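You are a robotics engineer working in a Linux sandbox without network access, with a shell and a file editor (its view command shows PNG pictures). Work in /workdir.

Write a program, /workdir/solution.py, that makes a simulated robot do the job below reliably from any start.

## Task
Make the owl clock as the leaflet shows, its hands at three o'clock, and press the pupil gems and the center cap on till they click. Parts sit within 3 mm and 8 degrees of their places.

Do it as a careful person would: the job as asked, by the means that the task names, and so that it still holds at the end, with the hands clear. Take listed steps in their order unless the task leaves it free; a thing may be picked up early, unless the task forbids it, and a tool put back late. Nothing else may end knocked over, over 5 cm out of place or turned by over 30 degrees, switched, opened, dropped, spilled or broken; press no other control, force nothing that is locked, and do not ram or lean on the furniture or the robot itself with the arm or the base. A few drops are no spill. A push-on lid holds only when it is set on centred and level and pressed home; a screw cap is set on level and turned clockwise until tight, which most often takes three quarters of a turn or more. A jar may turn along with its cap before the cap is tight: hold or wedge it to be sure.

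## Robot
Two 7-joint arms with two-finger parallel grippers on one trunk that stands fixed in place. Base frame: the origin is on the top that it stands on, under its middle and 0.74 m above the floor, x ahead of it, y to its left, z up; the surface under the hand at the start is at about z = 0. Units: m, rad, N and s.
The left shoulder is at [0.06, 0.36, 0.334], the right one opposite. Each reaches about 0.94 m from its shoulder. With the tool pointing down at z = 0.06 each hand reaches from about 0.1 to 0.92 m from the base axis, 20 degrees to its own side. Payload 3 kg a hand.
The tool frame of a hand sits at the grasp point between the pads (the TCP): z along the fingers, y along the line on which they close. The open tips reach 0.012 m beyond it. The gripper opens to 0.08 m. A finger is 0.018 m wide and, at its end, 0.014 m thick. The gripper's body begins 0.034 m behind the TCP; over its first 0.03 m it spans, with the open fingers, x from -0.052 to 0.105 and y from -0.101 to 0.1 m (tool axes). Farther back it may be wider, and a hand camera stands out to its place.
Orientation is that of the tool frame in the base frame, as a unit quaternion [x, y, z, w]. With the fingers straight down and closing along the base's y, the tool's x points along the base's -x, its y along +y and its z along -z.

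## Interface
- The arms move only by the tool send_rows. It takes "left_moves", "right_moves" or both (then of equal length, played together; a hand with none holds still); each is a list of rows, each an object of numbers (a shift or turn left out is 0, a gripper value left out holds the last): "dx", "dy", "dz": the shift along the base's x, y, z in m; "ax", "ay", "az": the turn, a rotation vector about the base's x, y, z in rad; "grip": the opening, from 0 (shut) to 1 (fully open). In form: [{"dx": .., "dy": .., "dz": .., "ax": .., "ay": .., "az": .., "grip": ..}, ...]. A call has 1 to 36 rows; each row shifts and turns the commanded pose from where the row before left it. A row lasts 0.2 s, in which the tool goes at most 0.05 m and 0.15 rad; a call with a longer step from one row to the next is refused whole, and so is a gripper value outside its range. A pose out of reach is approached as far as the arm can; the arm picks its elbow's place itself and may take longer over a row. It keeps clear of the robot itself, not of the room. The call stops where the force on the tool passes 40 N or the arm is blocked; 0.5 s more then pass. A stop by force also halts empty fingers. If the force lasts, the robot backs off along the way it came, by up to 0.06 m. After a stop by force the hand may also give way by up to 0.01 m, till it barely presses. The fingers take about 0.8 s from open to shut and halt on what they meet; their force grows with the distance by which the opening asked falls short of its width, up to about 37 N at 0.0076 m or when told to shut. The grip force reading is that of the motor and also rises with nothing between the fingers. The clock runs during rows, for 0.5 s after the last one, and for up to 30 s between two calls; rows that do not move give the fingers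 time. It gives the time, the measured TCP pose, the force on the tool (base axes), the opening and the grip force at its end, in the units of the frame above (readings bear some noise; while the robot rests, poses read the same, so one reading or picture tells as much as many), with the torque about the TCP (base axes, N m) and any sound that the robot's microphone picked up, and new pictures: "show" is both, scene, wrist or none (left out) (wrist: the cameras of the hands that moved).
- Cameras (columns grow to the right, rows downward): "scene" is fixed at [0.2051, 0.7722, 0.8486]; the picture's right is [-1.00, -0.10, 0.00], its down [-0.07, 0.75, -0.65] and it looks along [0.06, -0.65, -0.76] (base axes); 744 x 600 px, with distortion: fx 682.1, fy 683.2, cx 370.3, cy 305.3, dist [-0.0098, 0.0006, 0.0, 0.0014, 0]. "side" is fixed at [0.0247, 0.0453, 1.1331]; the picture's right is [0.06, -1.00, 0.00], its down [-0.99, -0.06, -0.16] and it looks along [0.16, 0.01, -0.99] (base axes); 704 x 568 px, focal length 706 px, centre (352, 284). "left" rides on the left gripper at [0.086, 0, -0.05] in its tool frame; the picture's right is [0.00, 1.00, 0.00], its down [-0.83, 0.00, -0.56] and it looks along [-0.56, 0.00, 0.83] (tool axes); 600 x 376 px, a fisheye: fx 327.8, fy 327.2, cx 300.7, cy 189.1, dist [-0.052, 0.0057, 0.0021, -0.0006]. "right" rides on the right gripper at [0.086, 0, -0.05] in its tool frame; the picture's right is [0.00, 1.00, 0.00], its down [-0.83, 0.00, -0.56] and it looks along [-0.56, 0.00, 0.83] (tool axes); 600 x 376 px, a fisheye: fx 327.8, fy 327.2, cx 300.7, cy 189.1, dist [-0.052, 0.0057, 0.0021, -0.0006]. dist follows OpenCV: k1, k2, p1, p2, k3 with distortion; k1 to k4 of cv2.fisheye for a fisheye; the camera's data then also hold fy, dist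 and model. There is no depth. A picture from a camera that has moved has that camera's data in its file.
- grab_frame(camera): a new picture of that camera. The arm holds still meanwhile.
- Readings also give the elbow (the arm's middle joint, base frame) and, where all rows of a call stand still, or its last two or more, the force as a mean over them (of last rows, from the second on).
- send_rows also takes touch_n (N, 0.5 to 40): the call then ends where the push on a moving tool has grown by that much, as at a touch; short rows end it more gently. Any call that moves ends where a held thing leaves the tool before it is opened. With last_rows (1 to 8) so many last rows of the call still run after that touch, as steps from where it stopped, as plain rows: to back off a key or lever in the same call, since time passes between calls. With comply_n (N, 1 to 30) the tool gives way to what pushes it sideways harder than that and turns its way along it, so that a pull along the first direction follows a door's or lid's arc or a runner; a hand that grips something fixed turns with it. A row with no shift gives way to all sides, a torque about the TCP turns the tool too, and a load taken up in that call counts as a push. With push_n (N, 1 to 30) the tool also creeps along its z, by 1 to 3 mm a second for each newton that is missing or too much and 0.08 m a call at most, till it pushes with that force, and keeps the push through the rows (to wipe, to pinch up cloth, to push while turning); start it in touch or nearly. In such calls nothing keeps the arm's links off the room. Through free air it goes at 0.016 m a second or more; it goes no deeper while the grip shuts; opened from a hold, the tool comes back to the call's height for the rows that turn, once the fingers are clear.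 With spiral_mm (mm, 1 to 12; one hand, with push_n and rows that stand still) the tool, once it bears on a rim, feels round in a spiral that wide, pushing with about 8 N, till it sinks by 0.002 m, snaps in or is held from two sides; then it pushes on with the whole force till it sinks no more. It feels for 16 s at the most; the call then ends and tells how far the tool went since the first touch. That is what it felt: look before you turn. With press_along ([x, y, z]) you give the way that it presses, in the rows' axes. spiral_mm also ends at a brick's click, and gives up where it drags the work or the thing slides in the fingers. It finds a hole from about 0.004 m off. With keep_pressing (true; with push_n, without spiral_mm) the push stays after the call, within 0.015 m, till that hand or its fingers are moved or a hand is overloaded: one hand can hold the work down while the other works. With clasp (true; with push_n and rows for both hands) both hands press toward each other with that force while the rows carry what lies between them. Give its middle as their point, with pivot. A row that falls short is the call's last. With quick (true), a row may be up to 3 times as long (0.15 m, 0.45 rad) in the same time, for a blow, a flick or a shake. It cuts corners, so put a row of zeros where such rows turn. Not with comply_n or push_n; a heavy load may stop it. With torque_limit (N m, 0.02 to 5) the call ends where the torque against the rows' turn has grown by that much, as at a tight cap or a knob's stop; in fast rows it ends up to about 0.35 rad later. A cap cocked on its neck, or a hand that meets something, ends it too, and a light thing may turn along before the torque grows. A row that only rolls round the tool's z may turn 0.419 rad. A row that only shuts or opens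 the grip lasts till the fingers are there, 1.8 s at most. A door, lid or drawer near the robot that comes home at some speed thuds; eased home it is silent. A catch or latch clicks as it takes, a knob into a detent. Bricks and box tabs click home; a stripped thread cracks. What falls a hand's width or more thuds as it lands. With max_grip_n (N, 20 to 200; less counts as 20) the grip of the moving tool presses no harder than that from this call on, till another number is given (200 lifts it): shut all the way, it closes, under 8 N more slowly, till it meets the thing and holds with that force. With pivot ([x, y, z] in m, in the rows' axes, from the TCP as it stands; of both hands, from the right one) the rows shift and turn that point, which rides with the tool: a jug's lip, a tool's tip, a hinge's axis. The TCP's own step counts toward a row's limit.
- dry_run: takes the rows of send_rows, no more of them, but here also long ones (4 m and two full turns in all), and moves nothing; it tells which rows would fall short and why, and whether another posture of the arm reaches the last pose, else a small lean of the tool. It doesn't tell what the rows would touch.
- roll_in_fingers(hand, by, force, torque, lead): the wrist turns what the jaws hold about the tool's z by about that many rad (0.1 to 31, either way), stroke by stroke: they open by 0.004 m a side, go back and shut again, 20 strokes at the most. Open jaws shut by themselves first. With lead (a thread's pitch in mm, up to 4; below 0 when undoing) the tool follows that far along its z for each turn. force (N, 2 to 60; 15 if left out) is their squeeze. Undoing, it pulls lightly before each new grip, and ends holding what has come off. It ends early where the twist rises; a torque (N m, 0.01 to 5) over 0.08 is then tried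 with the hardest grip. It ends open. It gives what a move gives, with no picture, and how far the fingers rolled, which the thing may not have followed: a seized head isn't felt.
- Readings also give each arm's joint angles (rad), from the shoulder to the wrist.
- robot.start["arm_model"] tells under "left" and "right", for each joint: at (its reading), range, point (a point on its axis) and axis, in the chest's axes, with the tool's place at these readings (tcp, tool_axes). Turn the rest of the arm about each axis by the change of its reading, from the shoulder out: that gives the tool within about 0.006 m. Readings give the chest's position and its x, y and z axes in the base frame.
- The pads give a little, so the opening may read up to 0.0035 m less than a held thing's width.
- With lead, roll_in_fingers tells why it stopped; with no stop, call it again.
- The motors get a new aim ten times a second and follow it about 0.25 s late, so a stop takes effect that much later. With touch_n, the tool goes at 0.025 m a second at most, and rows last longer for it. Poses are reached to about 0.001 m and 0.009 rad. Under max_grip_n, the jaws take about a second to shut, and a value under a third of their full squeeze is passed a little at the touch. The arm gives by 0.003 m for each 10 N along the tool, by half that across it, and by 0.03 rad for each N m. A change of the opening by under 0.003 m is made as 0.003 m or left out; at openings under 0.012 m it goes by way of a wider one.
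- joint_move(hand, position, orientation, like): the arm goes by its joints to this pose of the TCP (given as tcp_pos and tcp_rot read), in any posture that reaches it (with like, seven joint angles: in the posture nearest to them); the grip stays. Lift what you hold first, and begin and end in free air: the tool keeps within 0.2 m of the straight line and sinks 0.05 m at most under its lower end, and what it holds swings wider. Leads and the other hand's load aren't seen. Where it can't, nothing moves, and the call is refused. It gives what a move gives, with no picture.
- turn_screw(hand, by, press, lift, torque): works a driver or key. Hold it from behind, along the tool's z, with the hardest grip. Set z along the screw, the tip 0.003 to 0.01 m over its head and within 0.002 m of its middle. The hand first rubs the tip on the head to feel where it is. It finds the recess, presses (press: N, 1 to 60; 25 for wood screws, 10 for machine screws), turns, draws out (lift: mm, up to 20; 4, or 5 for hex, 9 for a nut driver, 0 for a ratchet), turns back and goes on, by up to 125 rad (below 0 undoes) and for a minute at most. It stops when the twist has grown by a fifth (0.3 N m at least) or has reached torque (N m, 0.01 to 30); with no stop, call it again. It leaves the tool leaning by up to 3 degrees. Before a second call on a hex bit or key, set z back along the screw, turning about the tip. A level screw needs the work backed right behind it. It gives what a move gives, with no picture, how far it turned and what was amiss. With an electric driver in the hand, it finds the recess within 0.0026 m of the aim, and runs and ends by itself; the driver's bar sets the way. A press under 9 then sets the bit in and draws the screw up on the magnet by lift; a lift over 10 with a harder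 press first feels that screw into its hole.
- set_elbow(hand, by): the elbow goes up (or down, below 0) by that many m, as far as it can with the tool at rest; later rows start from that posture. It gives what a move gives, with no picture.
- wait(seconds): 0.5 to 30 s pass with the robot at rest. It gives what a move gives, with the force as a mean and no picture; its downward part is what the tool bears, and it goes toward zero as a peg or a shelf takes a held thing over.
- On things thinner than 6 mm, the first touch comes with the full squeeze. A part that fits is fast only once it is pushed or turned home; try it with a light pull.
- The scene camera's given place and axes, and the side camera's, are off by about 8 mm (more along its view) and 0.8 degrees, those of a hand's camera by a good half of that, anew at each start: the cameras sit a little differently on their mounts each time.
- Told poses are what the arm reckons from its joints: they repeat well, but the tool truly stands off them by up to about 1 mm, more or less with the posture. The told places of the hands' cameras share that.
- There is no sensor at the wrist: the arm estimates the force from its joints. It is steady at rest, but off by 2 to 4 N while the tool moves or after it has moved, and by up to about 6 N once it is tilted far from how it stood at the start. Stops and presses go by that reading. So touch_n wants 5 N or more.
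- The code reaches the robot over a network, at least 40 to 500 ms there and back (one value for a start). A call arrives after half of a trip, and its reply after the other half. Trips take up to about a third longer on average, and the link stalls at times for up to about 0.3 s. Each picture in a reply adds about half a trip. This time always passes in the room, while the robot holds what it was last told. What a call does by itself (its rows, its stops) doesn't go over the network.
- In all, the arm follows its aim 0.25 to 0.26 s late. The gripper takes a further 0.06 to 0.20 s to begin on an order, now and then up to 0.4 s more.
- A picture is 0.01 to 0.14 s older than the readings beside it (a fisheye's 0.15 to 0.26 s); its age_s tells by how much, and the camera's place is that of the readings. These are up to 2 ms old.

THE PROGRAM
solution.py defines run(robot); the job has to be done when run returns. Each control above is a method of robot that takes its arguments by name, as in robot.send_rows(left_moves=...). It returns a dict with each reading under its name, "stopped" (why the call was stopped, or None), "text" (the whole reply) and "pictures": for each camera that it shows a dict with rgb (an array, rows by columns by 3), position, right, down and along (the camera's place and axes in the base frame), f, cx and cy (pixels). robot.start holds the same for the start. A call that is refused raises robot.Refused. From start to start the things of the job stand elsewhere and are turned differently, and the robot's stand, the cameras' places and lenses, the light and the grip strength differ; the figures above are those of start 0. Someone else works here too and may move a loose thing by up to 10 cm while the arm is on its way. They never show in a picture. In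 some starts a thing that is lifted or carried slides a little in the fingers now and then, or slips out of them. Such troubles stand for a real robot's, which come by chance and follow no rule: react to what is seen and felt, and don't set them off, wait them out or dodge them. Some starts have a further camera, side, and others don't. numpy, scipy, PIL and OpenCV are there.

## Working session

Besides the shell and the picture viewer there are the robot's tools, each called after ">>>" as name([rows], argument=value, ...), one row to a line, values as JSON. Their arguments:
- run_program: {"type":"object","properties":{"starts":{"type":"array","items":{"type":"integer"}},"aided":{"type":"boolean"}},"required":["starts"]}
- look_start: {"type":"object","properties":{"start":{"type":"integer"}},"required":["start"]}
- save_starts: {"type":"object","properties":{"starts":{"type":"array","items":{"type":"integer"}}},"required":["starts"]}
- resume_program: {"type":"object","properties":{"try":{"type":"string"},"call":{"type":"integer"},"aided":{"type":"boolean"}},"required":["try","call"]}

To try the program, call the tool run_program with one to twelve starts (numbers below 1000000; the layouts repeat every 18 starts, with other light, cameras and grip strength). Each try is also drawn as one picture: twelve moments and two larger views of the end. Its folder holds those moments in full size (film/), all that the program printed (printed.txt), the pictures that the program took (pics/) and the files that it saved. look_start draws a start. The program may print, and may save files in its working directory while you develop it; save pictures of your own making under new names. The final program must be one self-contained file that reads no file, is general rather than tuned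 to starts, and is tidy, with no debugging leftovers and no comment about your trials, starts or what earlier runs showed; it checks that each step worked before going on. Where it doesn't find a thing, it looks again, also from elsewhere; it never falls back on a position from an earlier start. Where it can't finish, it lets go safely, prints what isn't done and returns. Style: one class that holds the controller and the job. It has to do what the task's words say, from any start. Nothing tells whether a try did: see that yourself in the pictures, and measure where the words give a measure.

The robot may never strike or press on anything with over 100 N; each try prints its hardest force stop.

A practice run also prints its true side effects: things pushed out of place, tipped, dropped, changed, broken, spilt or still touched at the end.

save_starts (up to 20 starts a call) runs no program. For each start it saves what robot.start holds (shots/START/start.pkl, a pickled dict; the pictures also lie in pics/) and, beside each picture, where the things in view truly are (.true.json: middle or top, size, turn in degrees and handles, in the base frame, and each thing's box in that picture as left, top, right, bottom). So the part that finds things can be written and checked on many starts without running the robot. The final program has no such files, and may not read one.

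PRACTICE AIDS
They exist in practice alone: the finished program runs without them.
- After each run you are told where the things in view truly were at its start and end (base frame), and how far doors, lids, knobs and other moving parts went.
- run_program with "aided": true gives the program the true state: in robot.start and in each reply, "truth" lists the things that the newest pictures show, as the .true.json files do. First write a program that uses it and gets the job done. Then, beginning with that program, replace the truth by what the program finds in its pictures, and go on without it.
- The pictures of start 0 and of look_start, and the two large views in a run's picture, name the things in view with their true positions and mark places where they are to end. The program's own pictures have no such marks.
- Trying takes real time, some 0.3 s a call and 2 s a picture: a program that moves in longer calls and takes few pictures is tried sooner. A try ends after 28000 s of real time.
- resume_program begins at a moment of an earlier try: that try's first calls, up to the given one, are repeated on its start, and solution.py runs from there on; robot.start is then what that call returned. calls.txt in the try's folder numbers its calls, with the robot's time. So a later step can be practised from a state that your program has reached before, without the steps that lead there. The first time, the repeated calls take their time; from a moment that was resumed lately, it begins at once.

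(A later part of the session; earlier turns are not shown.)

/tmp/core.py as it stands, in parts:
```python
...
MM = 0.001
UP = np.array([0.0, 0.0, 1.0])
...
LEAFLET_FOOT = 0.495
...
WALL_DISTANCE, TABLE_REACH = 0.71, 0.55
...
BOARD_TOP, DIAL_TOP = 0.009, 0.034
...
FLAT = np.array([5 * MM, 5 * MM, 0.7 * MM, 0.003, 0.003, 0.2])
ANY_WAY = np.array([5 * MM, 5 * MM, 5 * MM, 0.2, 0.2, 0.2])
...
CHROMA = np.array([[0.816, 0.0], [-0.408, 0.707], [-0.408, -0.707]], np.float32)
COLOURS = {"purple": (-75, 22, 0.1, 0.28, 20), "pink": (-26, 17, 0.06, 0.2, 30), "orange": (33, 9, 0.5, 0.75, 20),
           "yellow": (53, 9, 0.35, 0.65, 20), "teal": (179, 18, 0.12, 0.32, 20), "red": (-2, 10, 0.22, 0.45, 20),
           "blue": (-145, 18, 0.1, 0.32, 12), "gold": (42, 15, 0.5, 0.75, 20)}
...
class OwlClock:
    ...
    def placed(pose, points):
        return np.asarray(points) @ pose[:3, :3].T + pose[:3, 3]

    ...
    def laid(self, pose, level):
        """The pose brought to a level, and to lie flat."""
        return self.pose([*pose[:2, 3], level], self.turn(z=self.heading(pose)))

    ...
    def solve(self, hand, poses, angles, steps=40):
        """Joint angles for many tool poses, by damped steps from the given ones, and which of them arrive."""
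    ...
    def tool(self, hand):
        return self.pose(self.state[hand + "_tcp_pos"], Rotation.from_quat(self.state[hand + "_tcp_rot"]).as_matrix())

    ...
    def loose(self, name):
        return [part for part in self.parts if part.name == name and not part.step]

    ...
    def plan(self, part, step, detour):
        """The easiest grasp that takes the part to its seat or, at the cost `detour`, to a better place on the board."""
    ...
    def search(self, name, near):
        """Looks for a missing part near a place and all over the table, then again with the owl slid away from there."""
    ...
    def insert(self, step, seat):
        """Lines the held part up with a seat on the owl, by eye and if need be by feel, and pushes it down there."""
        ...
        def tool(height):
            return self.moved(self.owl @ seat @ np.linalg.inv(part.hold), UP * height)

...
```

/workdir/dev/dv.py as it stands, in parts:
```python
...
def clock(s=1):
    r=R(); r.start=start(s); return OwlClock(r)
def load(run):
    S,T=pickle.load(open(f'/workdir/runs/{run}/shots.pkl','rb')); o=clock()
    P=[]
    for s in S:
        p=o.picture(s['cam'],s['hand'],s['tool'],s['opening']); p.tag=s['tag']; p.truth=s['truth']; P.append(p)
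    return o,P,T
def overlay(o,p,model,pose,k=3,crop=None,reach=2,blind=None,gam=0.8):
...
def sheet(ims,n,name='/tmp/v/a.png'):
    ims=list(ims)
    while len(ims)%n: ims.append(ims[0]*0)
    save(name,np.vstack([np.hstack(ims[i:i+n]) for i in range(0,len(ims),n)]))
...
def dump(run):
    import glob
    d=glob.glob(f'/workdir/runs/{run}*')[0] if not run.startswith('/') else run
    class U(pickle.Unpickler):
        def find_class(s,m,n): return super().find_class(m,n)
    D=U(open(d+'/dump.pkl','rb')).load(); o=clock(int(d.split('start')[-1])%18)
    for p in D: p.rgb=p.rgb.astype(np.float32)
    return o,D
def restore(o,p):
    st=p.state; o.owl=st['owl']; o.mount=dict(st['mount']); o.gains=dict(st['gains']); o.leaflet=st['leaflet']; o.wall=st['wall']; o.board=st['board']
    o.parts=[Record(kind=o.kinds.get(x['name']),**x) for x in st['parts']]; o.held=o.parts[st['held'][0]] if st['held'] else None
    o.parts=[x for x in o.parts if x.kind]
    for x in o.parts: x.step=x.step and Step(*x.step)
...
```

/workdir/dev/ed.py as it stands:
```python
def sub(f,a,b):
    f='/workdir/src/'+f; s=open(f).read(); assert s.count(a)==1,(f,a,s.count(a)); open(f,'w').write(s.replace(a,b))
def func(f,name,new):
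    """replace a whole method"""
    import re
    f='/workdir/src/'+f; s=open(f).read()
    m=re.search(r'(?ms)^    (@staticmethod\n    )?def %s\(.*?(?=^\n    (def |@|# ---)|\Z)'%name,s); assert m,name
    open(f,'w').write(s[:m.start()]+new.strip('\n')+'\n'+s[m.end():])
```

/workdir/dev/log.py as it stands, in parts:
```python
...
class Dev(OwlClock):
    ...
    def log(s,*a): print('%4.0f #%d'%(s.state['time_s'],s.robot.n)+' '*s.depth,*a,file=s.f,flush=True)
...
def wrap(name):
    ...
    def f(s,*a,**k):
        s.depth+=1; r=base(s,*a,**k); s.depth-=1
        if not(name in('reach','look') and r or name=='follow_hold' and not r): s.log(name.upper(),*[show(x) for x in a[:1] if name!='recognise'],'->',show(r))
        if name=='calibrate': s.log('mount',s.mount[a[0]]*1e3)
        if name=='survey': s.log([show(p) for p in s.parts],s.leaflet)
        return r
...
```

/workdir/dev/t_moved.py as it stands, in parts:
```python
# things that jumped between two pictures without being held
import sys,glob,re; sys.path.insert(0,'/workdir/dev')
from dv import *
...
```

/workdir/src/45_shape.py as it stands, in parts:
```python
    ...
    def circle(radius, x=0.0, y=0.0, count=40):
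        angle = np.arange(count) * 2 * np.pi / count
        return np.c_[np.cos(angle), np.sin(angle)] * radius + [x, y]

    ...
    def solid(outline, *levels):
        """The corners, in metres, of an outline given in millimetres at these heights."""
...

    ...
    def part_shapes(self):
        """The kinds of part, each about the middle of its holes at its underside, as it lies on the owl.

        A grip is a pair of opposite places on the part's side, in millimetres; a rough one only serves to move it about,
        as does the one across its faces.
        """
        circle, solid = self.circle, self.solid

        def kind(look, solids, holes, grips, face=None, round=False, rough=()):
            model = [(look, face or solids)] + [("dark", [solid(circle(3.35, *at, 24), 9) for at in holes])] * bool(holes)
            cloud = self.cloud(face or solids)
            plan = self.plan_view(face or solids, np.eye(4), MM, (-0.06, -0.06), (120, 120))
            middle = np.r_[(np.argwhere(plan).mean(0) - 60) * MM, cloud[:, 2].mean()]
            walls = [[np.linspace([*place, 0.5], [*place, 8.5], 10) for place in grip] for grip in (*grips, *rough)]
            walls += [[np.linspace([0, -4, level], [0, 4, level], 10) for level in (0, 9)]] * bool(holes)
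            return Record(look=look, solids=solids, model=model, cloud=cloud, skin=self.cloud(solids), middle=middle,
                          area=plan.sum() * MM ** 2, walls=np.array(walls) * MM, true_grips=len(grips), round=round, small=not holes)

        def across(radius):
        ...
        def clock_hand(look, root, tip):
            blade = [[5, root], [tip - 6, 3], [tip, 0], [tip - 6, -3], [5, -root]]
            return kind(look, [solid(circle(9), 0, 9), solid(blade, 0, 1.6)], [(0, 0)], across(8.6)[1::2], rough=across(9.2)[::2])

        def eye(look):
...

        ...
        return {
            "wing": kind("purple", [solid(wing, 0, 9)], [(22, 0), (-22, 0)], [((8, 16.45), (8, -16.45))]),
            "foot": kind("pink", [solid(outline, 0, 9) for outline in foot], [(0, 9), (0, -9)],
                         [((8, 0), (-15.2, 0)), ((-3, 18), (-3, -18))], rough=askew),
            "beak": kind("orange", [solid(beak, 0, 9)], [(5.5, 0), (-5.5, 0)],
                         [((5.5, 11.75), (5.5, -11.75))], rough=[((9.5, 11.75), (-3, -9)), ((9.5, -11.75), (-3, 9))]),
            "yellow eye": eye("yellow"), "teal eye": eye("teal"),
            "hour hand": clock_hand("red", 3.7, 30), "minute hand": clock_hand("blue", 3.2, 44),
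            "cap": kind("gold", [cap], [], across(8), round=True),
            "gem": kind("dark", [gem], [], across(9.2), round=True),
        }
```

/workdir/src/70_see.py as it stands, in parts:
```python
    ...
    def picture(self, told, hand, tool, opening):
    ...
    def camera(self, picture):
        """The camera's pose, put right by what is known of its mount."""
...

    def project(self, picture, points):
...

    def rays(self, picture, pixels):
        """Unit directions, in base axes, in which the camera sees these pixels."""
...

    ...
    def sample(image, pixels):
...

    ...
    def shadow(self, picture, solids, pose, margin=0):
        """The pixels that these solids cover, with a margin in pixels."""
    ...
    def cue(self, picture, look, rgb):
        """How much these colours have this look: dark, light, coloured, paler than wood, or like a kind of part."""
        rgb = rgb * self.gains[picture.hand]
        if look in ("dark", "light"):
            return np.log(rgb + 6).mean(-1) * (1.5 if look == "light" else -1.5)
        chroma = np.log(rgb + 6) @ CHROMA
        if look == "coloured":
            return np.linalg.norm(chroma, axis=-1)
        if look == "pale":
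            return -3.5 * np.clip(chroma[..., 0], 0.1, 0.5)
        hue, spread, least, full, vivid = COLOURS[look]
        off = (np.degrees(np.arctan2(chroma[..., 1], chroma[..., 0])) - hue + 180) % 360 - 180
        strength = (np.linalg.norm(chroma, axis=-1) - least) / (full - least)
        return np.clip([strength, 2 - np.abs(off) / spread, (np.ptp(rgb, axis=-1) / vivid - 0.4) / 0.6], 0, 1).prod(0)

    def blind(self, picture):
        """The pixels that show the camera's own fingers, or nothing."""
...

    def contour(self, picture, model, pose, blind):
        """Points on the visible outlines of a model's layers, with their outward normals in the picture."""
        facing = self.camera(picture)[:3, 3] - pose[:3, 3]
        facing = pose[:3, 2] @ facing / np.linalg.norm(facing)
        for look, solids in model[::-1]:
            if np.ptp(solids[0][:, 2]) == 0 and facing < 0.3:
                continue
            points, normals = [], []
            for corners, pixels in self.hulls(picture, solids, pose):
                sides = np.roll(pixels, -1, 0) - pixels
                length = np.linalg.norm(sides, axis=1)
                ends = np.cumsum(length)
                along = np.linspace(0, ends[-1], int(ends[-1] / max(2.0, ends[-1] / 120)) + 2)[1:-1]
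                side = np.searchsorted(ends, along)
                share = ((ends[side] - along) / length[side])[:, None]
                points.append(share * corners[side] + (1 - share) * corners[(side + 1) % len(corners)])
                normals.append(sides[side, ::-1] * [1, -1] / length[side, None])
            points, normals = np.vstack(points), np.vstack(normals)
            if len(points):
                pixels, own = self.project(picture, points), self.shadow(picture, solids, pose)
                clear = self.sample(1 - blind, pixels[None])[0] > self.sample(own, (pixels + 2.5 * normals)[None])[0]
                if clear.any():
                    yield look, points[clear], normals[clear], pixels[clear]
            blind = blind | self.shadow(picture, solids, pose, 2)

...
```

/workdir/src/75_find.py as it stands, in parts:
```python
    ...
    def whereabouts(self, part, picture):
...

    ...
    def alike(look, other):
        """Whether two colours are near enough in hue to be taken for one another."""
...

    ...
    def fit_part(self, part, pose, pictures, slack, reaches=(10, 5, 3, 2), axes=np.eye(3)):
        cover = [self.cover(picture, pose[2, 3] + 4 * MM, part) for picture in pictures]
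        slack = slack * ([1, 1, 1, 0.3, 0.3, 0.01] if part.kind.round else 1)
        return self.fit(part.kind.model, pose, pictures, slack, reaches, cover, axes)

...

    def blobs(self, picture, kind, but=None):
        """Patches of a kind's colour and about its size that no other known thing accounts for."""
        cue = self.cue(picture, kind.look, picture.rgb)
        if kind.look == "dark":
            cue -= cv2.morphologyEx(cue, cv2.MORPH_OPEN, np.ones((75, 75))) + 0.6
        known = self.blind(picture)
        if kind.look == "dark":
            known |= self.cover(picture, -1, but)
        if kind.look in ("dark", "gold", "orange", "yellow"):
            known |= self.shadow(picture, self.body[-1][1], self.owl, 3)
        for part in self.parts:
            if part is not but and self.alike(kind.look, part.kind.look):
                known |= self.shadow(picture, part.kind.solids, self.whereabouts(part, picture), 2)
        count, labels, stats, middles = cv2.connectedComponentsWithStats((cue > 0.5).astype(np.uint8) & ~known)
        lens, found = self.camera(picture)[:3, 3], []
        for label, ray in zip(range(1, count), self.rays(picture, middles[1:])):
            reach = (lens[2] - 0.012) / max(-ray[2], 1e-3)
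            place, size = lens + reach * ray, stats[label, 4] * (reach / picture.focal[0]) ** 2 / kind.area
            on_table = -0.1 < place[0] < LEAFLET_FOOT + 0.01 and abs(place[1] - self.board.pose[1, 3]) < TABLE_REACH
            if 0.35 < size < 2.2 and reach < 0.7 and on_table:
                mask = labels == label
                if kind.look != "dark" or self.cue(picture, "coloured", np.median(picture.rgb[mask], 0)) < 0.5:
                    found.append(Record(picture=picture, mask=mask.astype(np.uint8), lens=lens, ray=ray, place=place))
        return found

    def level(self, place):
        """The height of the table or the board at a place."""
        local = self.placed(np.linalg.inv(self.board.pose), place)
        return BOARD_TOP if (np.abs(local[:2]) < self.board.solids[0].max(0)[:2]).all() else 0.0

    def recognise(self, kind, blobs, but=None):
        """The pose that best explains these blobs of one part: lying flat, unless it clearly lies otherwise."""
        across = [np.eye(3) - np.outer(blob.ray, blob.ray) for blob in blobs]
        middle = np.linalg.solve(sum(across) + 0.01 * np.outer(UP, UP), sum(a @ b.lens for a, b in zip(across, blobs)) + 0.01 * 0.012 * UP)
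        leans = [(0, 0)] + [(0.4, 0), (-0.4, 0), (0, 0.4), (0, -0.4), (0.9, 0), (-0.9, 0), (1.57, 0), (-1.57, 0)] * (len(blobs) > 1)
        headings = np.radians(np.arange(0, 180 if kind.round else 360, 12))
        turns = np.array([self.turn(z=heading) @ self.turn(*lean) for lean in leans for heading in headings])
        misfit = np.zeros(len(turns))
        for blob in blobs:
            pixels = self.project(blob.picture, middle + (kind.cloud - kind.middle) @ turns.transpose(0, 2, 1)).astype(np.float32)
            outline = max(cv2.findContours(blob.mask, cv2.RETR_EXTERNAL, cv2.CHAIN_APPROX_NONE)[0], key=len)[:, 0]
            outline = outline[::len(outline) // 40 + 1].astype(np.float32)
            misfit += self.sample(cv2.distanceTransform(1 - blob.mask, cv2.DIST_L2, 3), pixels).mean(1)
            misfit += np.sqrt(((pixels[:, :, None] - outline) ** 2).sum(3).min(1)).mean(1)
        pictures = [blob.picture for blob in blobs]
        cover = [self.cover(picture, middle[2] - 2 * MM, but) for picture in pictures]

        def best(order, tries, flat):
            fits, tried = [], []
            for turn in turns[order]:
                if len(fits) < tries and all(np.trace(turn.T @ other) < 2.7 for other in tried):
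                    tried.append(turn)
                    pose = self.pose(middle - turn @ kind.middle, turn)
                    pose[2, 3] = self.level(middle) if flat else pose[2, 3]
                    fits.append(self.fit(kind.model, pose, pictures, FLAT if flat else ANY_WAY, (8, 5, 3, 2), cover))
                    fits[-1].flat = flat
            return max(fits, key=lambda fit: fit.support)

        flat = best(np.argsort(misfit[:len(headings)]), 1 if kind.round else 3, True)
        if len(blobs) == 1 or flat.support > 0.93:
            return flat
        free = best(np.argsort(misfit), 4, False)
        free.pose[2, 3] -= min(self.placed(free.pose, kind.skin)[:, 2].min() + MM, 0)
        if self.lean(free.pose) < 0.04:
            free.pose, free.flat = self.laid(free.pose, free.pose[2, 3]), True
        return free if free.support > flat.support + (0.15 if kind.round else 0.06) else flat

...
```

View /tmp/v/a.png

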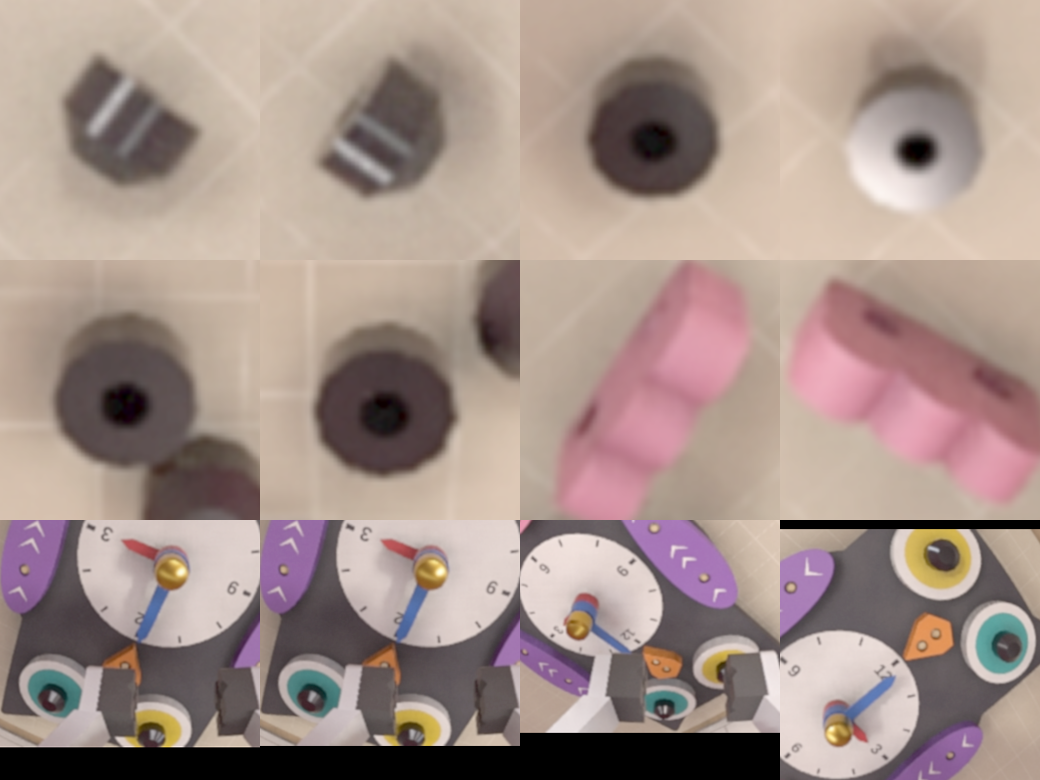

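```bash
cd /workdir && cp -r src /tmp/src_015
cat > /tmp/e.py <<'EOF'
import sys; sys.path.insert(0,'/workdir/dev')
from ed import *
sub('45_shape.py','''        def kind(look, solids, holes, grips, face=None, round=False, rough=()):
            model = [(look, face or solids)] + [("dark", [solid(circle(3.35, *at, 24), 9) for at in holes])] * bool(holes)
''','''        def kind(look, solids, holes, grips, face=None, rough=(), round=False, small=False, sided=False):
            model = [(look, face or solids)]
            model += [("dark", [solid(circle(3.35, *at, 24), level) for at in holes]) for level in (-0.1, 9)[:2 - small]]
''')
sub('45_shape.py',"for level in (0, 9)]] * bool(holes)","for level in (0, 9)]] * (not small)")
sub('45_shape.py','''area=plan.sum() * MM ** 2, walls=np.array(walls) * MM, true_grips=len(grips), round=round, small=not holes)''',
'''area=plan.sum() * MM ** 2, walls=np.array(walls) * MM, true_grips=len(grips),
                          round=round, small=small, sided=sided)''')
sub('45_shape.py','''            return kind(look, [solid(circle(9), 0, 9), solid(blade, 0, 1.6)], [(0, 0)], across(8.6)[1::2], rough=across(9.2)[::2])''',
'''            return kind(look, [solid(circle(9), 0, 9), solid(blade, 0, 1.6)], [(0, 0)], across(8.6)[1::2],
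                        rough=across(9.2)[::2], sided=True)''')
sub('45_shape.py','''kind("gold", [cap], [], across(8), round=True)''','''kind("gold", [cap], [(0, 0)], across(8), round=True, small=True, sided=True)''')
sub('45_shape.py','''kind("dark", [gem], [], across(9.2), round=True)''','''kind("dark", [gem], [(0, 0)], across(9.2), round=True, small=True, sided=True)''')
sub('45_shape.py','''        as does the one across its faces.
''','''        as does the one across its faces. A small part has a blind hole; a sided one has another outline when upside down.
''')
sub('70_see.py','''            if np.ptp(solids[0][:, 2]) == 0 and facing < 0.3:''','''            if np.ptp(solids[0][:, 2]) == 0 and np.copysign(1, solids[0][0, 2]) * facing < 0.3:''')
sub('70_see.py','''        """Points on the visible outlines of a model's layers, with their outward normals in the picture."""''',
'''        """Points on the visible outlines of a model's layers, with their outward normals; a flat layer under 0 faces down."""''')
sub('75_find.py',"slack = slack * ([1, 1, 1, 0.3, 0.3, 0.01] if part.kind.round else 1)","slack = slack * ([1, 1, 1, 0.3, 0.3, 0.01] if part.kind.round and self.lean(pose) < 0.5 else 1)")
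func('75_find.py','blobs','''
    def blobs(self, picture, kind, but=None):
        """Patches of a kind's colour and about its size that no other known thing accounts for."""
        cue, known = self.cue(picture, kind.look, picture.rgb), self.blind(picture)
        body = self.shadow(picture, self.body[0][1], self.owl, 3)
        if kind.look == "dark":
            plate = body > (known | self.cover(picture, DIAL_TOP, but) | self.shadow(picture, self.body[1][1], self.owl, 3))
            ground = np.percentile(cue[plate], 60) - 0.1 if plate.sum() > 200 else np.inf
            cue -= np.where(body, ground, cv2.morphologyEx(cue, cv2.MORPH_OPEN, np.ones((75, 75))) + 0.6)
        if kind.look in ("dark", "gold", "orange", "yellow"):
            known |= self.shadow(picture, self.body[-1][1], self.owl, 3)
        for part in self.parts:
            if part is not but and (self.alike(kind.look, part.kind.look) or kind.look == "dark" and (not part.step or part.kind is kind)):
                known |= self.shadow(picture, part.kind.solids, self.whereabouts(part, picture), 3)
        count, labels, stats, middles = cv2.connectedComponentsWithStats((cue > 0.5).astype(np.uint8) & ~known)
        lens, found = self.camera(picture)[:3, 3], []
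        for label, ray in zip(range(1, count), self.rays(picture, middles[1:])):
            level = DIAL_TOP if body[tuple(middles[label, ::-1].astype(int))] else BOARD_TOP
            reach = (lens[2] - level - 4 * MM) / max(-ray[2], 1e-3)
            place, size = lens + reach * ray, stats[label, 4] * (reach / picture.focal[0]) ** 2 / kind.area
            on_table = -0.1 < place[0] < LEAFLET_FOOT + 0.01 and abs(place[1] - self.board.pose[1, 3]) < TABLE_REACH
            if 0.35 < size < 2.2 and reach < 0.7 and on_table:
                mask = labels == label
                if kind.look != "dark" or self.cue(picture, "coloured", np.median(picture.rgb[mask], 0)) < 0.5:
                    found.append(Record(picture=picture, mask=mask.astype(np.uint8), lens=lens, ray=ray, place=place))
        return found
''')
func('75_find.py','level','''
    def level(self, place):
        """The height of the owl, the board or the table under a place."""
        local = self.placed(np.linalg.inv(self.board.pose), place)
        on_board = (np.abs(local[:2]) < self.board.solids[0].max(0)[:2]).all()
        return DIAL_TOP if place[2] > DIAL_TOP else BOARD_TOP * on_board

    def ranked(self, kind, blobs, middle, leans):
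        """A part's attitudes with these leans and any heading, those first whose outlines suit the blobs best."""
        ranks = []
        for lean in leans:
            turns = Rotation.from_euler("z", np.radians(np.arange(0, 360, 12))[:, None]).as_matrix() @ self.turn(*lean)
            misfit = np.zeros(len(turns))
            for blob in blobs:
                pixels = self.project(blob.picture, middle + (kind.cloud - kind.middle) @ turns.transpose(0, 2, 1)).astype(np.float32)
                outline = max(cv2.findContours(blob.mask, cv2.RETR_EXTERNAL, cv2.CHAIN_APPROX_NONE)[0], key=len)[:, 0]
                outline = outline[::len(outline) // 40 + 1].astype(np.float32)
                misfit += self.sample(cv2.distanceTransform(1 - blob.mask, cv2.DIST_L2, 3), pixels).mean(1)
                misfit += np.sqrt(((pixels[:, :, None] - outline) ** 2).sum(3).min(1)).mean(1)
            ranks += zip(misfit, turns)
        return [turn for _, turn in sorted(ranks, key=lambda rank: rank[0])]
''')
func('75_find.py','recognise','''
    def recognise(self, kind, blobs, but=None):
        """The pose that best explains these blobs of one part: lying flat and face up, unless it clearly lies otherwise."""
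        across = [np.eye(3) - np.outer(blob.ray, blob.ray) for blob in blobs] + [0.01 * np.outer(UP, UP)]
        middle = np.linalg.solve(sum(across), sum(a @ blob.place for a, blob in zip(across, blobs + blobs[:1])))
        pictures = [blob.picture for blob in blobs]
        cover = [self.cover(picture, middle[2] - 2 * MM, but) for picture in pictures]

        def fits(leans, tries, level=None):
            tried = []
            for turn in self.ranked(kind, blobs, middle, leans):
                if len(tried) < tries and all((turn * other).sum(0)[2 * kind.round:].min() < 0.85 for other in tried):
                    tried.append(turn)
                    pose = self.pose(middle - turn @ kind.middle, turn)
                    if level is not None:
                        pose[2, 3] = level - (kind.skin @ turn[2]).min()
                    fit = self.fit(kind.model, pose, pictures, ANY_WAY if level is None else FLAT, (8, 5, 3, 2), cover)
                    fit.pose[2, 3] -= min(self.placed(fit.pose, kind.skin)[:, 2].min() + MM, 0)
                    fit.flat = self.lean(fit.pose) < 0.04
                    fit.merit = fit.support - (level is None) * (0.12 if kind.round else 0.05) - 0.02 * self.lean(fit.pose)
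                    yield fit

        found = list(fits([(0, 0)], 3, self.level(middle)))
        if len(blobs) > 1 and max(fit.support for fit in found) < 0.93:
            found += fits([(np.pi, 0)] * kind.sided, 1, self.level(middle))
            found += fits([(0, 0)] + [lean * way for lean, count in ((0.4, 4), (0.9, 4), (1.57, 16), (2.3, 4))[:3 + kind.sided]
                                      for way in self.circle(1, count=1 if kind.round else count)], 6)
        best = max(found, key=lambda fit: fit.merit)
        if best.flat:
            best.pose = self.laid(best.pose, best.pose[2, 3])
        elif kind.round:
            best.pose[:3, :3] = self.turn(z=np.arctan2(*best.pose[1::-1, 2])) @ self.turn(y=self.lean(best.pose))
        return best
''')
EOF
python3 /tmp/e.py
cat > dev/t_drop.py <<'EOF'
# recognition on the drop datasets
import sys,re,time,glob; sys.path.insert(0,'/workdir/dev')
from dv import *
for d in sorted(glob.glob('/workdir/runs/017_*')):
    o,D=dump(d)
    for l in open(d+'/log.txt'):
        m=re.search(r'DROPPED (.*) \[(\d+), (\d+)\] from .*\(\[(.*?)\], (.*?), (\d+),',l)
        if not m: continue
        name=m[1]; P=[D[int(m[2])],D[int(m[3])]]; x=np.array(eval(m[4])); tilt=int(m[6]); restore(o,P[1]); o.held=None
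        o.parts=[p for p in o.parts if p.pose[2,3]<0.06 and p.name!=name]; k=o.kinds[name]
        B=[sorted(o.blobs(p,k),key=lambda b:np.linalg.norm(b.place-x))[:1] for p in P]; B=[b[0] for b in B if b and np.linalg.norm(b[0].place-x)<.03]
        if len(B)<2: print(d[-7:],name,m[2],tilt,'blobs',len(B)); continue
        t=time.time(); f=o.recognise(k,B); lean=np.degrees(o.lean(f.pose))
        if tilt or lean>1 or f.support<.8: print(d[-7:],name,m[2],'true',tilt,'found %.0f s%.2f'%(lean,f.support),'t%.1f'%(time.time()-t),(o.placed(f.pose,k.middle)-x)*1e3)
EOF
python3 dev/t_drop.py
```

```text
start14 cap 20 true 0 found 0 s0.77 t0.4 [-0.05  0.21  2.52]
start14 cap 28 true 0 found 0 s0.77 t0.4 [0.23 0.05 2.5 ]
start14 cap 36 true 0 found 0 s0.73 t0.4 [-0.34  1.04  2.62]
start14 hour hand 48 true 180 found 180 s0.98 t0.9 [-3.46 -2.96  1.29]
start14 gem 56 9 blobs 0
start14 foot 138 true 17 found 16 s0.96 t1.2 [0.56 1.18 0.15]
start16 gem 125 true 0 found 0 s0.20 t0.2 [-8.35 -8.53  0.13]
start16 foot 181 true 90 found 90 s0.95 t1.2 [ 0.79 -1.2  -0.94]
_start3 cap 19 true 0 found 0 s0.77 t0.3 [-0.87 -0.76  2.41]
_start3 cap 27 true 0 found 0 s0.71 t0.3 [-0.51  0.14  2.64]
_start3 cap 35 true 0 found 0 s0.79 t0.3 [-0.78 -0.48  2.47]
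_start3 gem 79 true 86 found 84 s0.92 t0.2 [-0.65 -1.28 -0.53]
_start3 gem 87 180 blobs 1
_start7 hour hand 75 true 180 found 180 s0.98 t0.8 [-2.21 -3.86  1.19]
_start7 gem 123 true 180 found 0 s0.59 t0.3 [ 0.58 -0.02  1.49]
```

```bash
cd /workdir && python3 - <<'EOF'
s=open('dev/t_drop.py').read()
s=s.replace("; k=o.kinds[name]","; k=o.kinds[name]\n        o.parts+=[Record(name=name,kind=k,step=None,pose=o.pose([*t['centre'][:2],.009])) for t in P[1].truth if name=='gem' and 'gem' in t['name'] and np.linalg.norm(t['centre']-x)>.005]")
open('dev/t_drop.py','w').write(s)
EOF
python3 dev/t_drop.py | grep gem
cat > /tmp/t1.py <<'EOF'
import sys; sys.path.insert(0,'/workdir/dev')
from dv import *
ims=[]
for run,ns,x in (('017_start7',(123,124),(.321,.16,.016)),('017_start3',(87,88),(.358,.218,.016)),('017_start3',(79,80),(.27,.136,.018))):
    o,D=dump(run); restore(o,D[ns[1]]); k=o.kinds['gem']; P=[D[n] for n in ns]
    pose=o.pose([x[0],x[1],.0221],o.turn(x=np.pi)) if ns[0]!=79 else o.recognise(k,[min(o.blobs(p,k,o.loose('gem')[0]),key=lambda b:np.linalg.norm(b.place-x)) for p in P]).pose
    f=o.fit(k.model,pose,P,FLAT,(8,5,3,2)); print(f.support,f.shares,f.points)
    ims+=[overlay(o,p,k.model,f.pose,6,330,gam=.5) for p in P]
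sheet(ims,3)
EOF
rm -f /tmp/v/a.png; python3 /tmp/t1.py
```

```text
start14 gem 56 9 blobs 0
_start3 gem 79 true 86 found 84 s0.92 t0.2 [-0.65 -1.28 -0.53]
_start3 gem 87 180 blobs 1
_start7 gem 123 true 180 found 0 s0.95 t0.0 [ 0.89 -0.57  2.42]
0.9025974025974026 [np.float64(0.8701298701298701), np.float64(0.935064935064935)] 139
0.8194444444444444 [np.float64(0.9444444444444444), np.float64(0.6944444444444444)] 118
0.9423076923076923 [np.float64(0.9615384615384616), np.float64(0.9230769230769231)] 98
```

View /tmp/v/a.png

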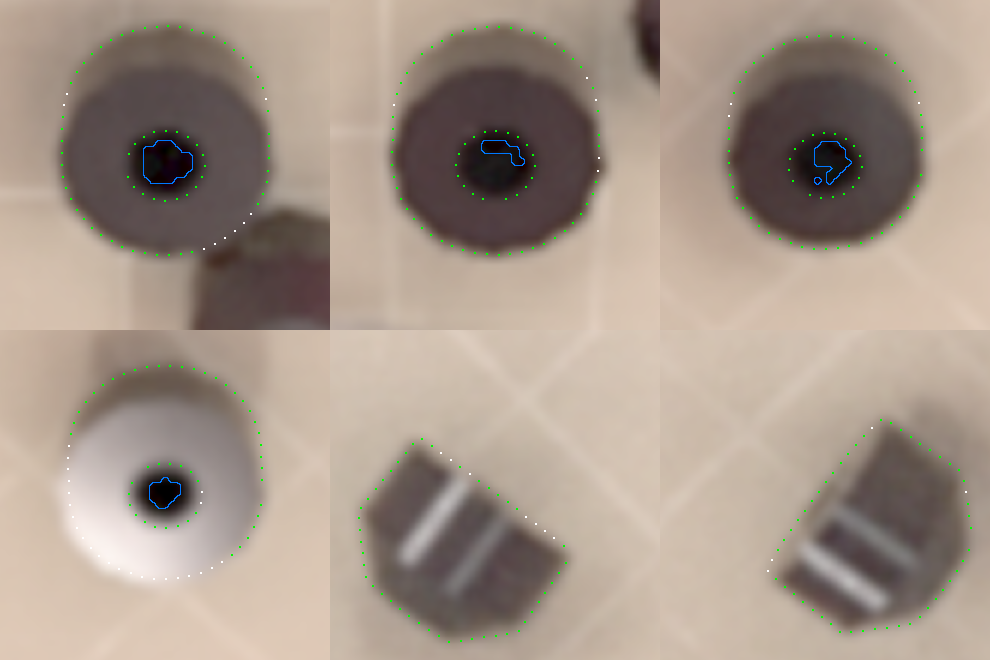

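```bash
cd /workdir && cat > /tmp/e.py <<'EOF'
import sys; sys.path.insert(0,'/workdir/dev')
from ed import *
sub('75_find.py','''                    fit.merit = fit.support - (level is None) * (0.12 if kind.round else 0.05) - 0.02 * self.lean(fit.pose)
''','''                    doubt = (level is None) * (0.12 if kind.round else 0.05) + 0.01 * self.lean(fit.pose)
                    fit.merit = (fit.support - doubt - 0.4) * len(fit.misses)
''')
sub('75_find.py','''        found = list(fits([(0, 0)], 3, self.level(middle)))
        if len(blobs) > 1 and max(fit.support for fit in found) < 0.93:
            found += fits([(np.pi, 0)] * kind.sided, 1, self.level(middle))
''','''        found = [*fits([(0, 0)], 3, self.level(middle)), *fits([(np.pi, 0)] * kind.sided, 1, self.level(middle))]
        if len(blobs) > 1 and max(fit.support for fit in found) < 0.93:
''')
sub('75_find.py','''        best = max(found, key=lambda fit: fit.merit)
''','''        best = max(found, key=lambda fit: fit.merit); self.found = found
''')
EOF
python3 /tmp/e.py
cat > dev/t_rec.py <<'EOF'
# recognition on every inspected pair before a pick; args: run globs
import sys,re,time,glob; sys.path.insert(0,'/workdir/dev')
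from dv import *
NM={'wing':'owl wing','foot':'owl foot','beak':'owl beak','yellow eye':'yellow eye disc','teal eye':'teal eye disc','gem':'pupil gem','hour hand':'hour hand','minute hand':'minute hand','cap':'center cap'}
N=0
for d in sorted(sum([glob.glob('/workdir/runs/'+a) for a in sys.argv[1:]],[])):
    o,D=dump(d)
    for n in range(2,len(D)):
        if not(D[n].by=='pick' and D[n-1].by=='look' and D[n-2].by=='look'): continue
        restore(o,D[n]); L=[p for p in o.parts if not p.step]
        part=min(L,key=lambda p:np.linalg.norm(p.pose[:2,3]-D[n].tool[:2,3])); k=part.kind; x=o.placed(part.pose,k.middle)
        B=[sorted(o.blobs(p,k,part),key=lambda b:np.linalg.norm(b.place-x))[:1] for p in D[n-2:n]]; B=[b[0] for b in B if b and np.linalg.norm(b[0].place-x)<.03]
        if len(B)<2: print(d[-11:],part.name,n,'blobs',len(B)); continue
        T=[t for t in D[n-1].truth if t['name']==NM[part.name]]; t=min(T,key=lambda t:np.linalg.norm(t['centre']-x))
        f=o.recognise(k,B,part); lean=np.degrees(o.lean(f.pose)); N+=1
        rival=max([g.merit for g in o.found if abs(np.degrees(o.lean(g.pose))-t['tilt'])>8],default=0)
        if abs(lean-t['tilt'])>3 or rival>.8*f.merit: print(d[-11:],part.name,n,'true',t['tilt'],'found %.0f s%.2f merit %.0f rival %.0f'%(lean,f.support,f.merit,rival))
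print(N)
EOF
python3 dev/t_drop.py | grep "gem\|hand"; (python3 dev/t_rec.py '014*' > /tmp/o1 &  python3 dev/t_rec.py '015*' > /tmp/o2; wait); cat /tmp/o1 /tmp/o2
```

```text
start14 hour hand 48 true 180 found 180 s0.98 t0.2 [-3.46 -2.96  1.29]
start14 gem 56 9 blobs 0
_start3 gem 79 true 86 found 84 s0.92 t0.2 [-0.65 -1.28 -0.53]
_start3 gem 87 180 blobs 1
_start7 hour hand 75 true 180 found 180 s0.98 t0.1 [-2.21 -3.86  1.19]
_start7 gem 123 true 180 found 180 s0.94 t0.1 [ 0.53 -0.83 -0.9 ]
014_start18 gem 94 true 0 found 0 s1.00 merit 66 rival 53
014_start18 cap 123 true 0 found 0 s0.83 merit 42 rival 38
014_start20 gem 94 true 0 found 0 s1.00 merit 65 rival 53
014_start20 cap 123 true 0 found 180 s0.73 merit 41 rival 41
014_start22 cap 133 true 0 found 0 s0.78 merit 37 rival 36
014_start22 cap 142 true 0 found 180 s0.70 merit 35 rival 35
014_start22 cap 151 true 0 found 180 s0.71 merit 37 rival 37
014_start24 foot 40 true 0 found 0 s0.91 merit 133 rival 117
014_start24 gem 110 true 0 found 0 s1.00 merit 63 rival 52
014_start24 cap 164 true 0 found 0 s0.72 merit 29 rival 29
014_start24 cap 179 true 87 found 23 s0.68 merit 15 rival 15
014_start24 cap 186 true 90 found 23 s0.69 merit 16 rival 16
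014_start24 cap 205 true 90 found 96 s0.68 merit 16 rival 14
014_start24 cap 219 true 90 found 0 s0.53 merit 12 rival 12
014_start24 cap 225 true 90 found 20 s0.71 merit 17 rival 17
014_start25 gem 86 true 0 found 0 s0.97 merit 65 rival 55
014_start25 minute hand 121 true 0 found 0 s0.98 merit 146 rival 127
014_start25 cap 131 true 0 found 0 s0.81 merit 40 rival 38
014_start31 gem 95 true 0 found 0 s0.99 merit 62 rival 50
014_start31 cap 134 true 0 found 0 s0.76 merit 35 rival 32
014_start32 gem 113 true 0 found 0 s1.00 merit 62 rival 52
014_start32 minute hand 132 true 0 found 0 s0.90 merit 113 rival 104
014_start32 cap 142 true 0 found 180 s0.69 merit 35 rival 35
014_start34 cap 125 true 0 found 0 s0.93 merit 43 rival 36
014_start34 cap 139 true 0 found 180 s0.68 merit 33 rival 33
131
015_start22 cap 130 true 0 found 0 s0.79 merit 38 rival 35
015_start24 gem 116 true 0 found 0 s1.00 merit 63 rival 51
015_start24 minute hand 140 true 0 found 0 s0.97 merit 124 rival 106
015_start24 cap 150 true 0 found 0 s0.76 merit 35 rival 35
015_start27 gem 98 true 0 found 0 s0.98 merit 62 rival 55
015_start27 cap 153 true 0 found 0 s0.77 merit 36 rival 33
015_start31 cap 132 true 0 found 180 s0.70 merit 37 rival 37
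015_start37 cap 147 true 0 found 0 s0.80 merit 39 rival 39
015_start41 gem 94 true 0 found 0 s0.99 merit 66 rival 55
015_start41 cap 132 true 0 found 0 s0.86 merit 44 rival 36
015_start44 cap 148 true 0 found 0 s0.91 merit 47 rival 42
015_start46 cap 118 true 0 found 180 s0.70 merit 36 rival 36
015_start53 gem 98 true 0 found 0 s1.00 merit 66 rival 55
015_start53 cap 139 true 0 found 0 s0.83 merit 42 rival 40
136
```

```bash
cd /workdir && cat > /tmp/t1.py <<'EOF'
import sys; sys.path.insert(0,'/workdir/dev')
from dv import *
ims=[]
for run,n in (('014_start20',123),('015_start31',132),('015_start46',118),('014_start24',164),('014_start24',179),('014_start24',186),('014_start24',205),('014_start24',225)):
    o,D=dump(run); restore(o,D[n]); k=o.kinds['cap']; P=D[n-2:n]; part=o.loose('cap')[0]; x=o.placed(part.pose,k.middle)
    f=o.recognise(k,[min(o.blobs(p,k,part),key=lambda b:np.linalg.norm(b.place-x)) for p in P],part)
    g=o.found[0] if n<170 else f
    ims+=[overlay(o,p,k.model,g.pose,6,250,gam=.8) for p in P]
sheet(ims,4)
EOF
rm -f /tmp/v/a.png; python3 /tmp/t1.py
```

```text
(no output)
```

View /tmp/v/a.png

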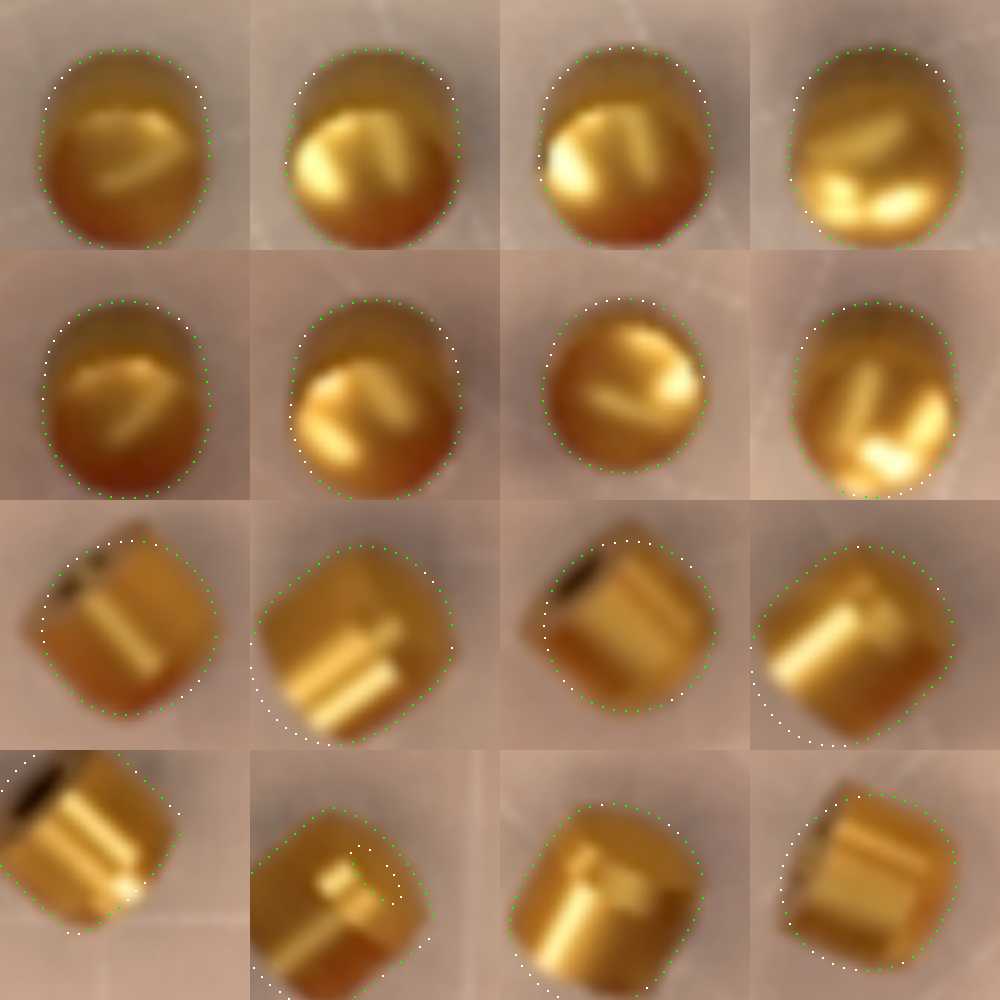

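```bash
cd /workdir && cat > dev/mk_small.py <<'EOF'
# dataset of inspected pairs of gems and caps
import sys,re,time,glob; sys.path.insert(0,'/workdir/dev')
from dv import *
NM={'gem':'pupil gem','cap':'center cap'}
out=[]
def add(d,o,D,ns,name,x,tilt):
    P=[D[n] for n in ns]
    for p in P: p.rgb=p.rgb.astype(np.uint8)
    out.append((d,[copy.copy(p) for p in P],name,x,tilt))
    for p in P: p.rgb=p.rgb.astype(np.float32)
import copy
for d in sorted(glob.glob('/workdir/runs/01[457]*')):
    o,D=dump(d)
    if '017' in d:
        for l in open(d+'/log.txt'):
            m=re.search(r'DROPPED (gem|cap) \[(\d+), (\d+)\] from .*\(\[(.*?)\], (.*?), (\d+),',l)
            if m and int(m[6])>20: add(d,o,D,(int(m[2]),int(m[3])),m[1],np.array(eval(m[4])),int(m[6]))
        continue
    for n in range(2,len(D)):
        if not(D[n].by=='pick' and D[n-1].by=='look' and D[n-2].by=='look'): continue
        restore(o,D[n]); L=[p for p in o.parts if not p.step]
        part=min(L,key=lambda p:np.linalg.norm(p.pose[:2,3]-D[n].tool[:2,3])); x=part.pose[:3,3]
        if part.name not in NM: continue
        t=min([t for t in D[n-1].truth if t['name']==NM[part.name]],key=lambda t:np.linalg.norm(t['centre']-x))
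        add(d,o,D,(n-2,n-1),part.name,np.array(t['centre']),t['tilt'])
pickle.dump(out,open('/tmp/small.pkl','wb')); print(len(out))
EOF
python3 dev/mk_small.py
cat > dev/t_small.py <<'EOF'
import sys; sys.path.insert(0,'/workdir/dev')
from dv import *
S=pickle.load(open('/tmp/small.pkl','rb')); o=clock(1)
def cases():
    for d,P,name,x,tilt in S:
        for p in P: p.rgb=p.rgb.astype(np.float32)
        restore(o,P[1]); o.held=None; k=o.kinds[name]
        o.parts=[p for p in o.parts if p.pose[2,3]<0.06 and (p.name!=name or p.step)]
        o.parts+=[Record(name=name,kind=k,step=None,pose=o.pose([*t['centre'][:2],.009])) for t in P[1].truth if name=='gem' and 'gem' in t['name'] and np.linalg.norm(t['centre']-x)>.005 and t['centre'][2]<.03]
        B=[sorted(o.blobs(p,k),key=lambda b:np.linalg.norm(b.place-x))[:1] for p in P]; B=[b[0] for b in B if b and np.linalg.norm(b[0].place-x)<.03]
        yield d[-11:],P,name,k,x,tilt,B
if __name__=='__main__':
    R={}
    for d,P,name,k,x,tilt,B in cases():
        if len(B)<2: print(d,name,tilt,'blobs',len(B)); continue
        f=o.recognise(k,B); lean=np.degrees(o.lean(f.pose))
        rival=max([g.merit for g in o.found if abs(np.degrees(o.lean(g.pose))-tilt)>12],default=0)
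        R.setdefault(name,[]).append(f.support)
        if tilt or abs(lean-tilt)>3 or rival>.75*f.merit: print(d,name,P[0].n,'true',tilt,'found %.0f s%.2f merit %.0f rival %.0f'%(lean,f.support,f.merit,rival))
    for n,v in R.items(): print(n,np.percentile(v,[0,10,50,90]))
EOF
cat > /tmp/t1.py <<'EOF'
import sys; sys.path.insert(0,'/workdir/dev')
from t_small import *
R={}
for d,P,name,k,x,tilt,B in cases():
    for p in P:
        m=o.shadow(p,[o.solid(o.circle(6,0,0,12),-3,3)],o.pose(x))>0 if tilt in(0,180) else o.shadow(p,[o.solid(o.circle(9,0,0,12),-6,6)],o.pose(x))>0
        v=p.rgb[m].mean(1); R.setdefault((name,tilt>45,tilt>135),[]).append((np.percentile(v,3),np.median(v),np.median(p.rgb)))
for k,v in R.items():
    v=np.array(v); print(k,len(v),'min',np.percentile(v[:,0],[0,10,50,100]),'med',np.percentile(v[:,1],[0,50,100]),'pic',np.percentile(v[:,2],[0,50,100]))
EOF
python3 /tmp/t1.py
```

```text
67
('gem', False, False) 70 min [ 6.33 14.68 20.   31.33] med [ 19.33  28.83 129.67] pic [106.  135.5 161. ]
('cap', False, False) 40 min [35.52 37.51 42.74 62.63] med [55.   66.67 97.33] pic [ 97. 117. 143.]
('cap', True, False) 18 min [32.24 34.87 51.83 63.96] med [ 77.67  89.   123.5 ] pic [118.  130.5 154. ]
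('gem', True, False) 2 min [23.37 23.47 23.85 24.33] med [48.67 52.5  56.33] pic [128. 134. 140.]
('gem', True, True) 4 min [0.33 0.43 1.   1.33] med [16.67 21.17 83.33] pic [121.  126.5 133. ]
```

```bash
cd /workdir && cat > /tmp/e.py <<'EOF'
import sys; sys.path.insert(0,'/workdir/dev')
from ed import *
sub('45_shape.py','''            model += [("dark", [solid(circle(3.35, *at, 24), level) for at in holes]) for level in (-0.1, 9)[:2 - small]]
''','''            model += [("black" if small else "dark", [solid(circle(3.35, *at, 24), level) for at in holes])
                      for level in (-0.1, 9)[:2 - small]]
''')
sub('70_see.py','''np.copysign(1, solids[0][0, 2]) * facing < 0.3:''','''(facing < 0.3 if solids[0][0, 2] >= 0 else facing > -0.6):''')
sub('70_see.py','''        chroma = np.log(rgb + 6) @ CHROMA
''','''        if look == "black":
            return np.clip(1.5 - rgb.mean(-1) / 8, 0, 1)
        chroma = np.log(rgb + 6) @ CHROMA
''')
sub('70_see.py','dark, light, coloured,','dark, light, black, coloured,')
sub('75_find.py','''            found += fits([(0, 0)] + [''','''            found += fits([(np.pi / 2, 0)] * kind.round, 8, self.level(middle))
            found += fits([(0, 0)] + [''')
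EOF
python3 /tmp/e.py; python3 dev/t_small.py
cat > /tmp/t1.py <<'EOF'
import sys; sys.path.insert(0,'/workdir/dev')
from t_small import *
C=[c for c in cases() if c[2]=='cap']
def score():
    up=[];side=[]
    for d,P,name,k,x,tilt,B in C:
        restore(o,P[1]); k=o.kinds['cap']
        if tilt==0: up.append(o.fit(k.model,o.pose([*x[:2],.009]),P,FLAT,(8,5,3,2)).support)
    return np.percentile(up,[0,10,50,90])
for g in ((42,15,.5,.75,20),(36,24,.5,.75,20),(36,24,.45,.65,20),(36,24,.4,.8,20),(36,24,.35,.75,20),(36,24,.3,.9,20)):
    COLOURS['gold']=g; print(g,score())
EOF
python3 /tmp/t1.py
```

```text
014_start18 cap 121 true 0 found 0 s0.83 merit 42 rival 37
014_start20 cap 121 true 0 found 0 s0.81 merit 40 rival 35
014_start22 cap 131 true 0 found 0 s0.78 merit 37 rival 34
014_start22 cap 140 true 0 found 0 s0.77 merit 35 rival 33
014_start22 cap 149 true 0 found 180 s0.70 merit 36 rival 36
014_start24 cap 162 true 0 found 0 s0.72 merit 29 rival 24
014_start24 cap 177 true 87 found 90 s0.92 merit 50 rival 15
014_start24 cap 184 true 90 found 90 s0.94 merit 52 rival 16
014_start24 cap 190 true 90 found 90 s0.93 merit 52 rival 14
014_start24 cap 203 true 90 found 90 s0.91 merit 48 rival 14
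014_start24 cap 210 true 90 found 90 s0.94 merit 51 rival 16
014_start24 cap 217 true 90 found 90 s0.91 merit 48 rival 12
014_start24 cap 223 true 90 found 90 s0.96 merit 54 rival 17
014_start24 cap 230 true 87 found 90 s0.84 merit 41 rival 11
014_start24 cap 246 true 90 found 90 s0.95 merit 53 rival 12
014_start25 cap 129 true 0 found 0 s0.81 merit 40 rival 33
014_start31 cap 132 true 0 found 0 s0.76 merit 35 rival 30
014_start32 cap 140 true 0 found 180 s0.65 merit 30 rival 30
014_start34 cap 137 true 0 found 0 s0.72 merit 30 rival 28
015_start22 cap 128 true 0 found 0 s0.79 merit 38 rival 32
015_start24 cap 148 true 0 found 0 s0.76 merit 35 rival 33
015_start27 cap 151 true 0 found 0 s0.77 merit 36 rival 32
015_start31 cap 130 true 0 found 0 s0.75 merit 35 rival 27
015_start37 cap 145 true 0 found 0 s0.80 merit 39 rival 37
015_start41 cap 130 true 0 found 0 s0.86 merit 44 rival 36
015_start44 cap 146 true 0 found 0 s0.91 merit 47 rival 36
015_start46 cap 116 true 0 found 0 s0.73 merit 32 rival 27
015_start53 cap 137 true 0 found 0 s0.83 merit 42 rival 39
/017_start3 gem 79 true 86 found 84 s0.92 merit 40 rival 24
/017_start3 gem 180 blobs 1
/017_start7 gem 123 true 180 found 180 s0.94 merit 74 rival 59
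gem [0.92 0.97 0.99 1.  ]
cap [0.65 0.72 0.81 0.94]
(42, 15, 0.5, 0.75, 20) [0.67 0.71 0.77 0.89]
(36, 24, 0.5, 0.75, 20) [0.67 0.71 0.77 0.89]
(36, 24, 0.45, 0.65, 20) [0.82 0.83 0.9  0.96]
(36, 24, 0.4, 0.8, 20) [0.79 0.81 0.91 0.95]
(36, 24, 0.35, 0.75, 20) [0.88 0.9  0.95 0.97]
(36, 24, 0.3, 0.9, 20) [0.84 0.9  0.95 0.97]
```

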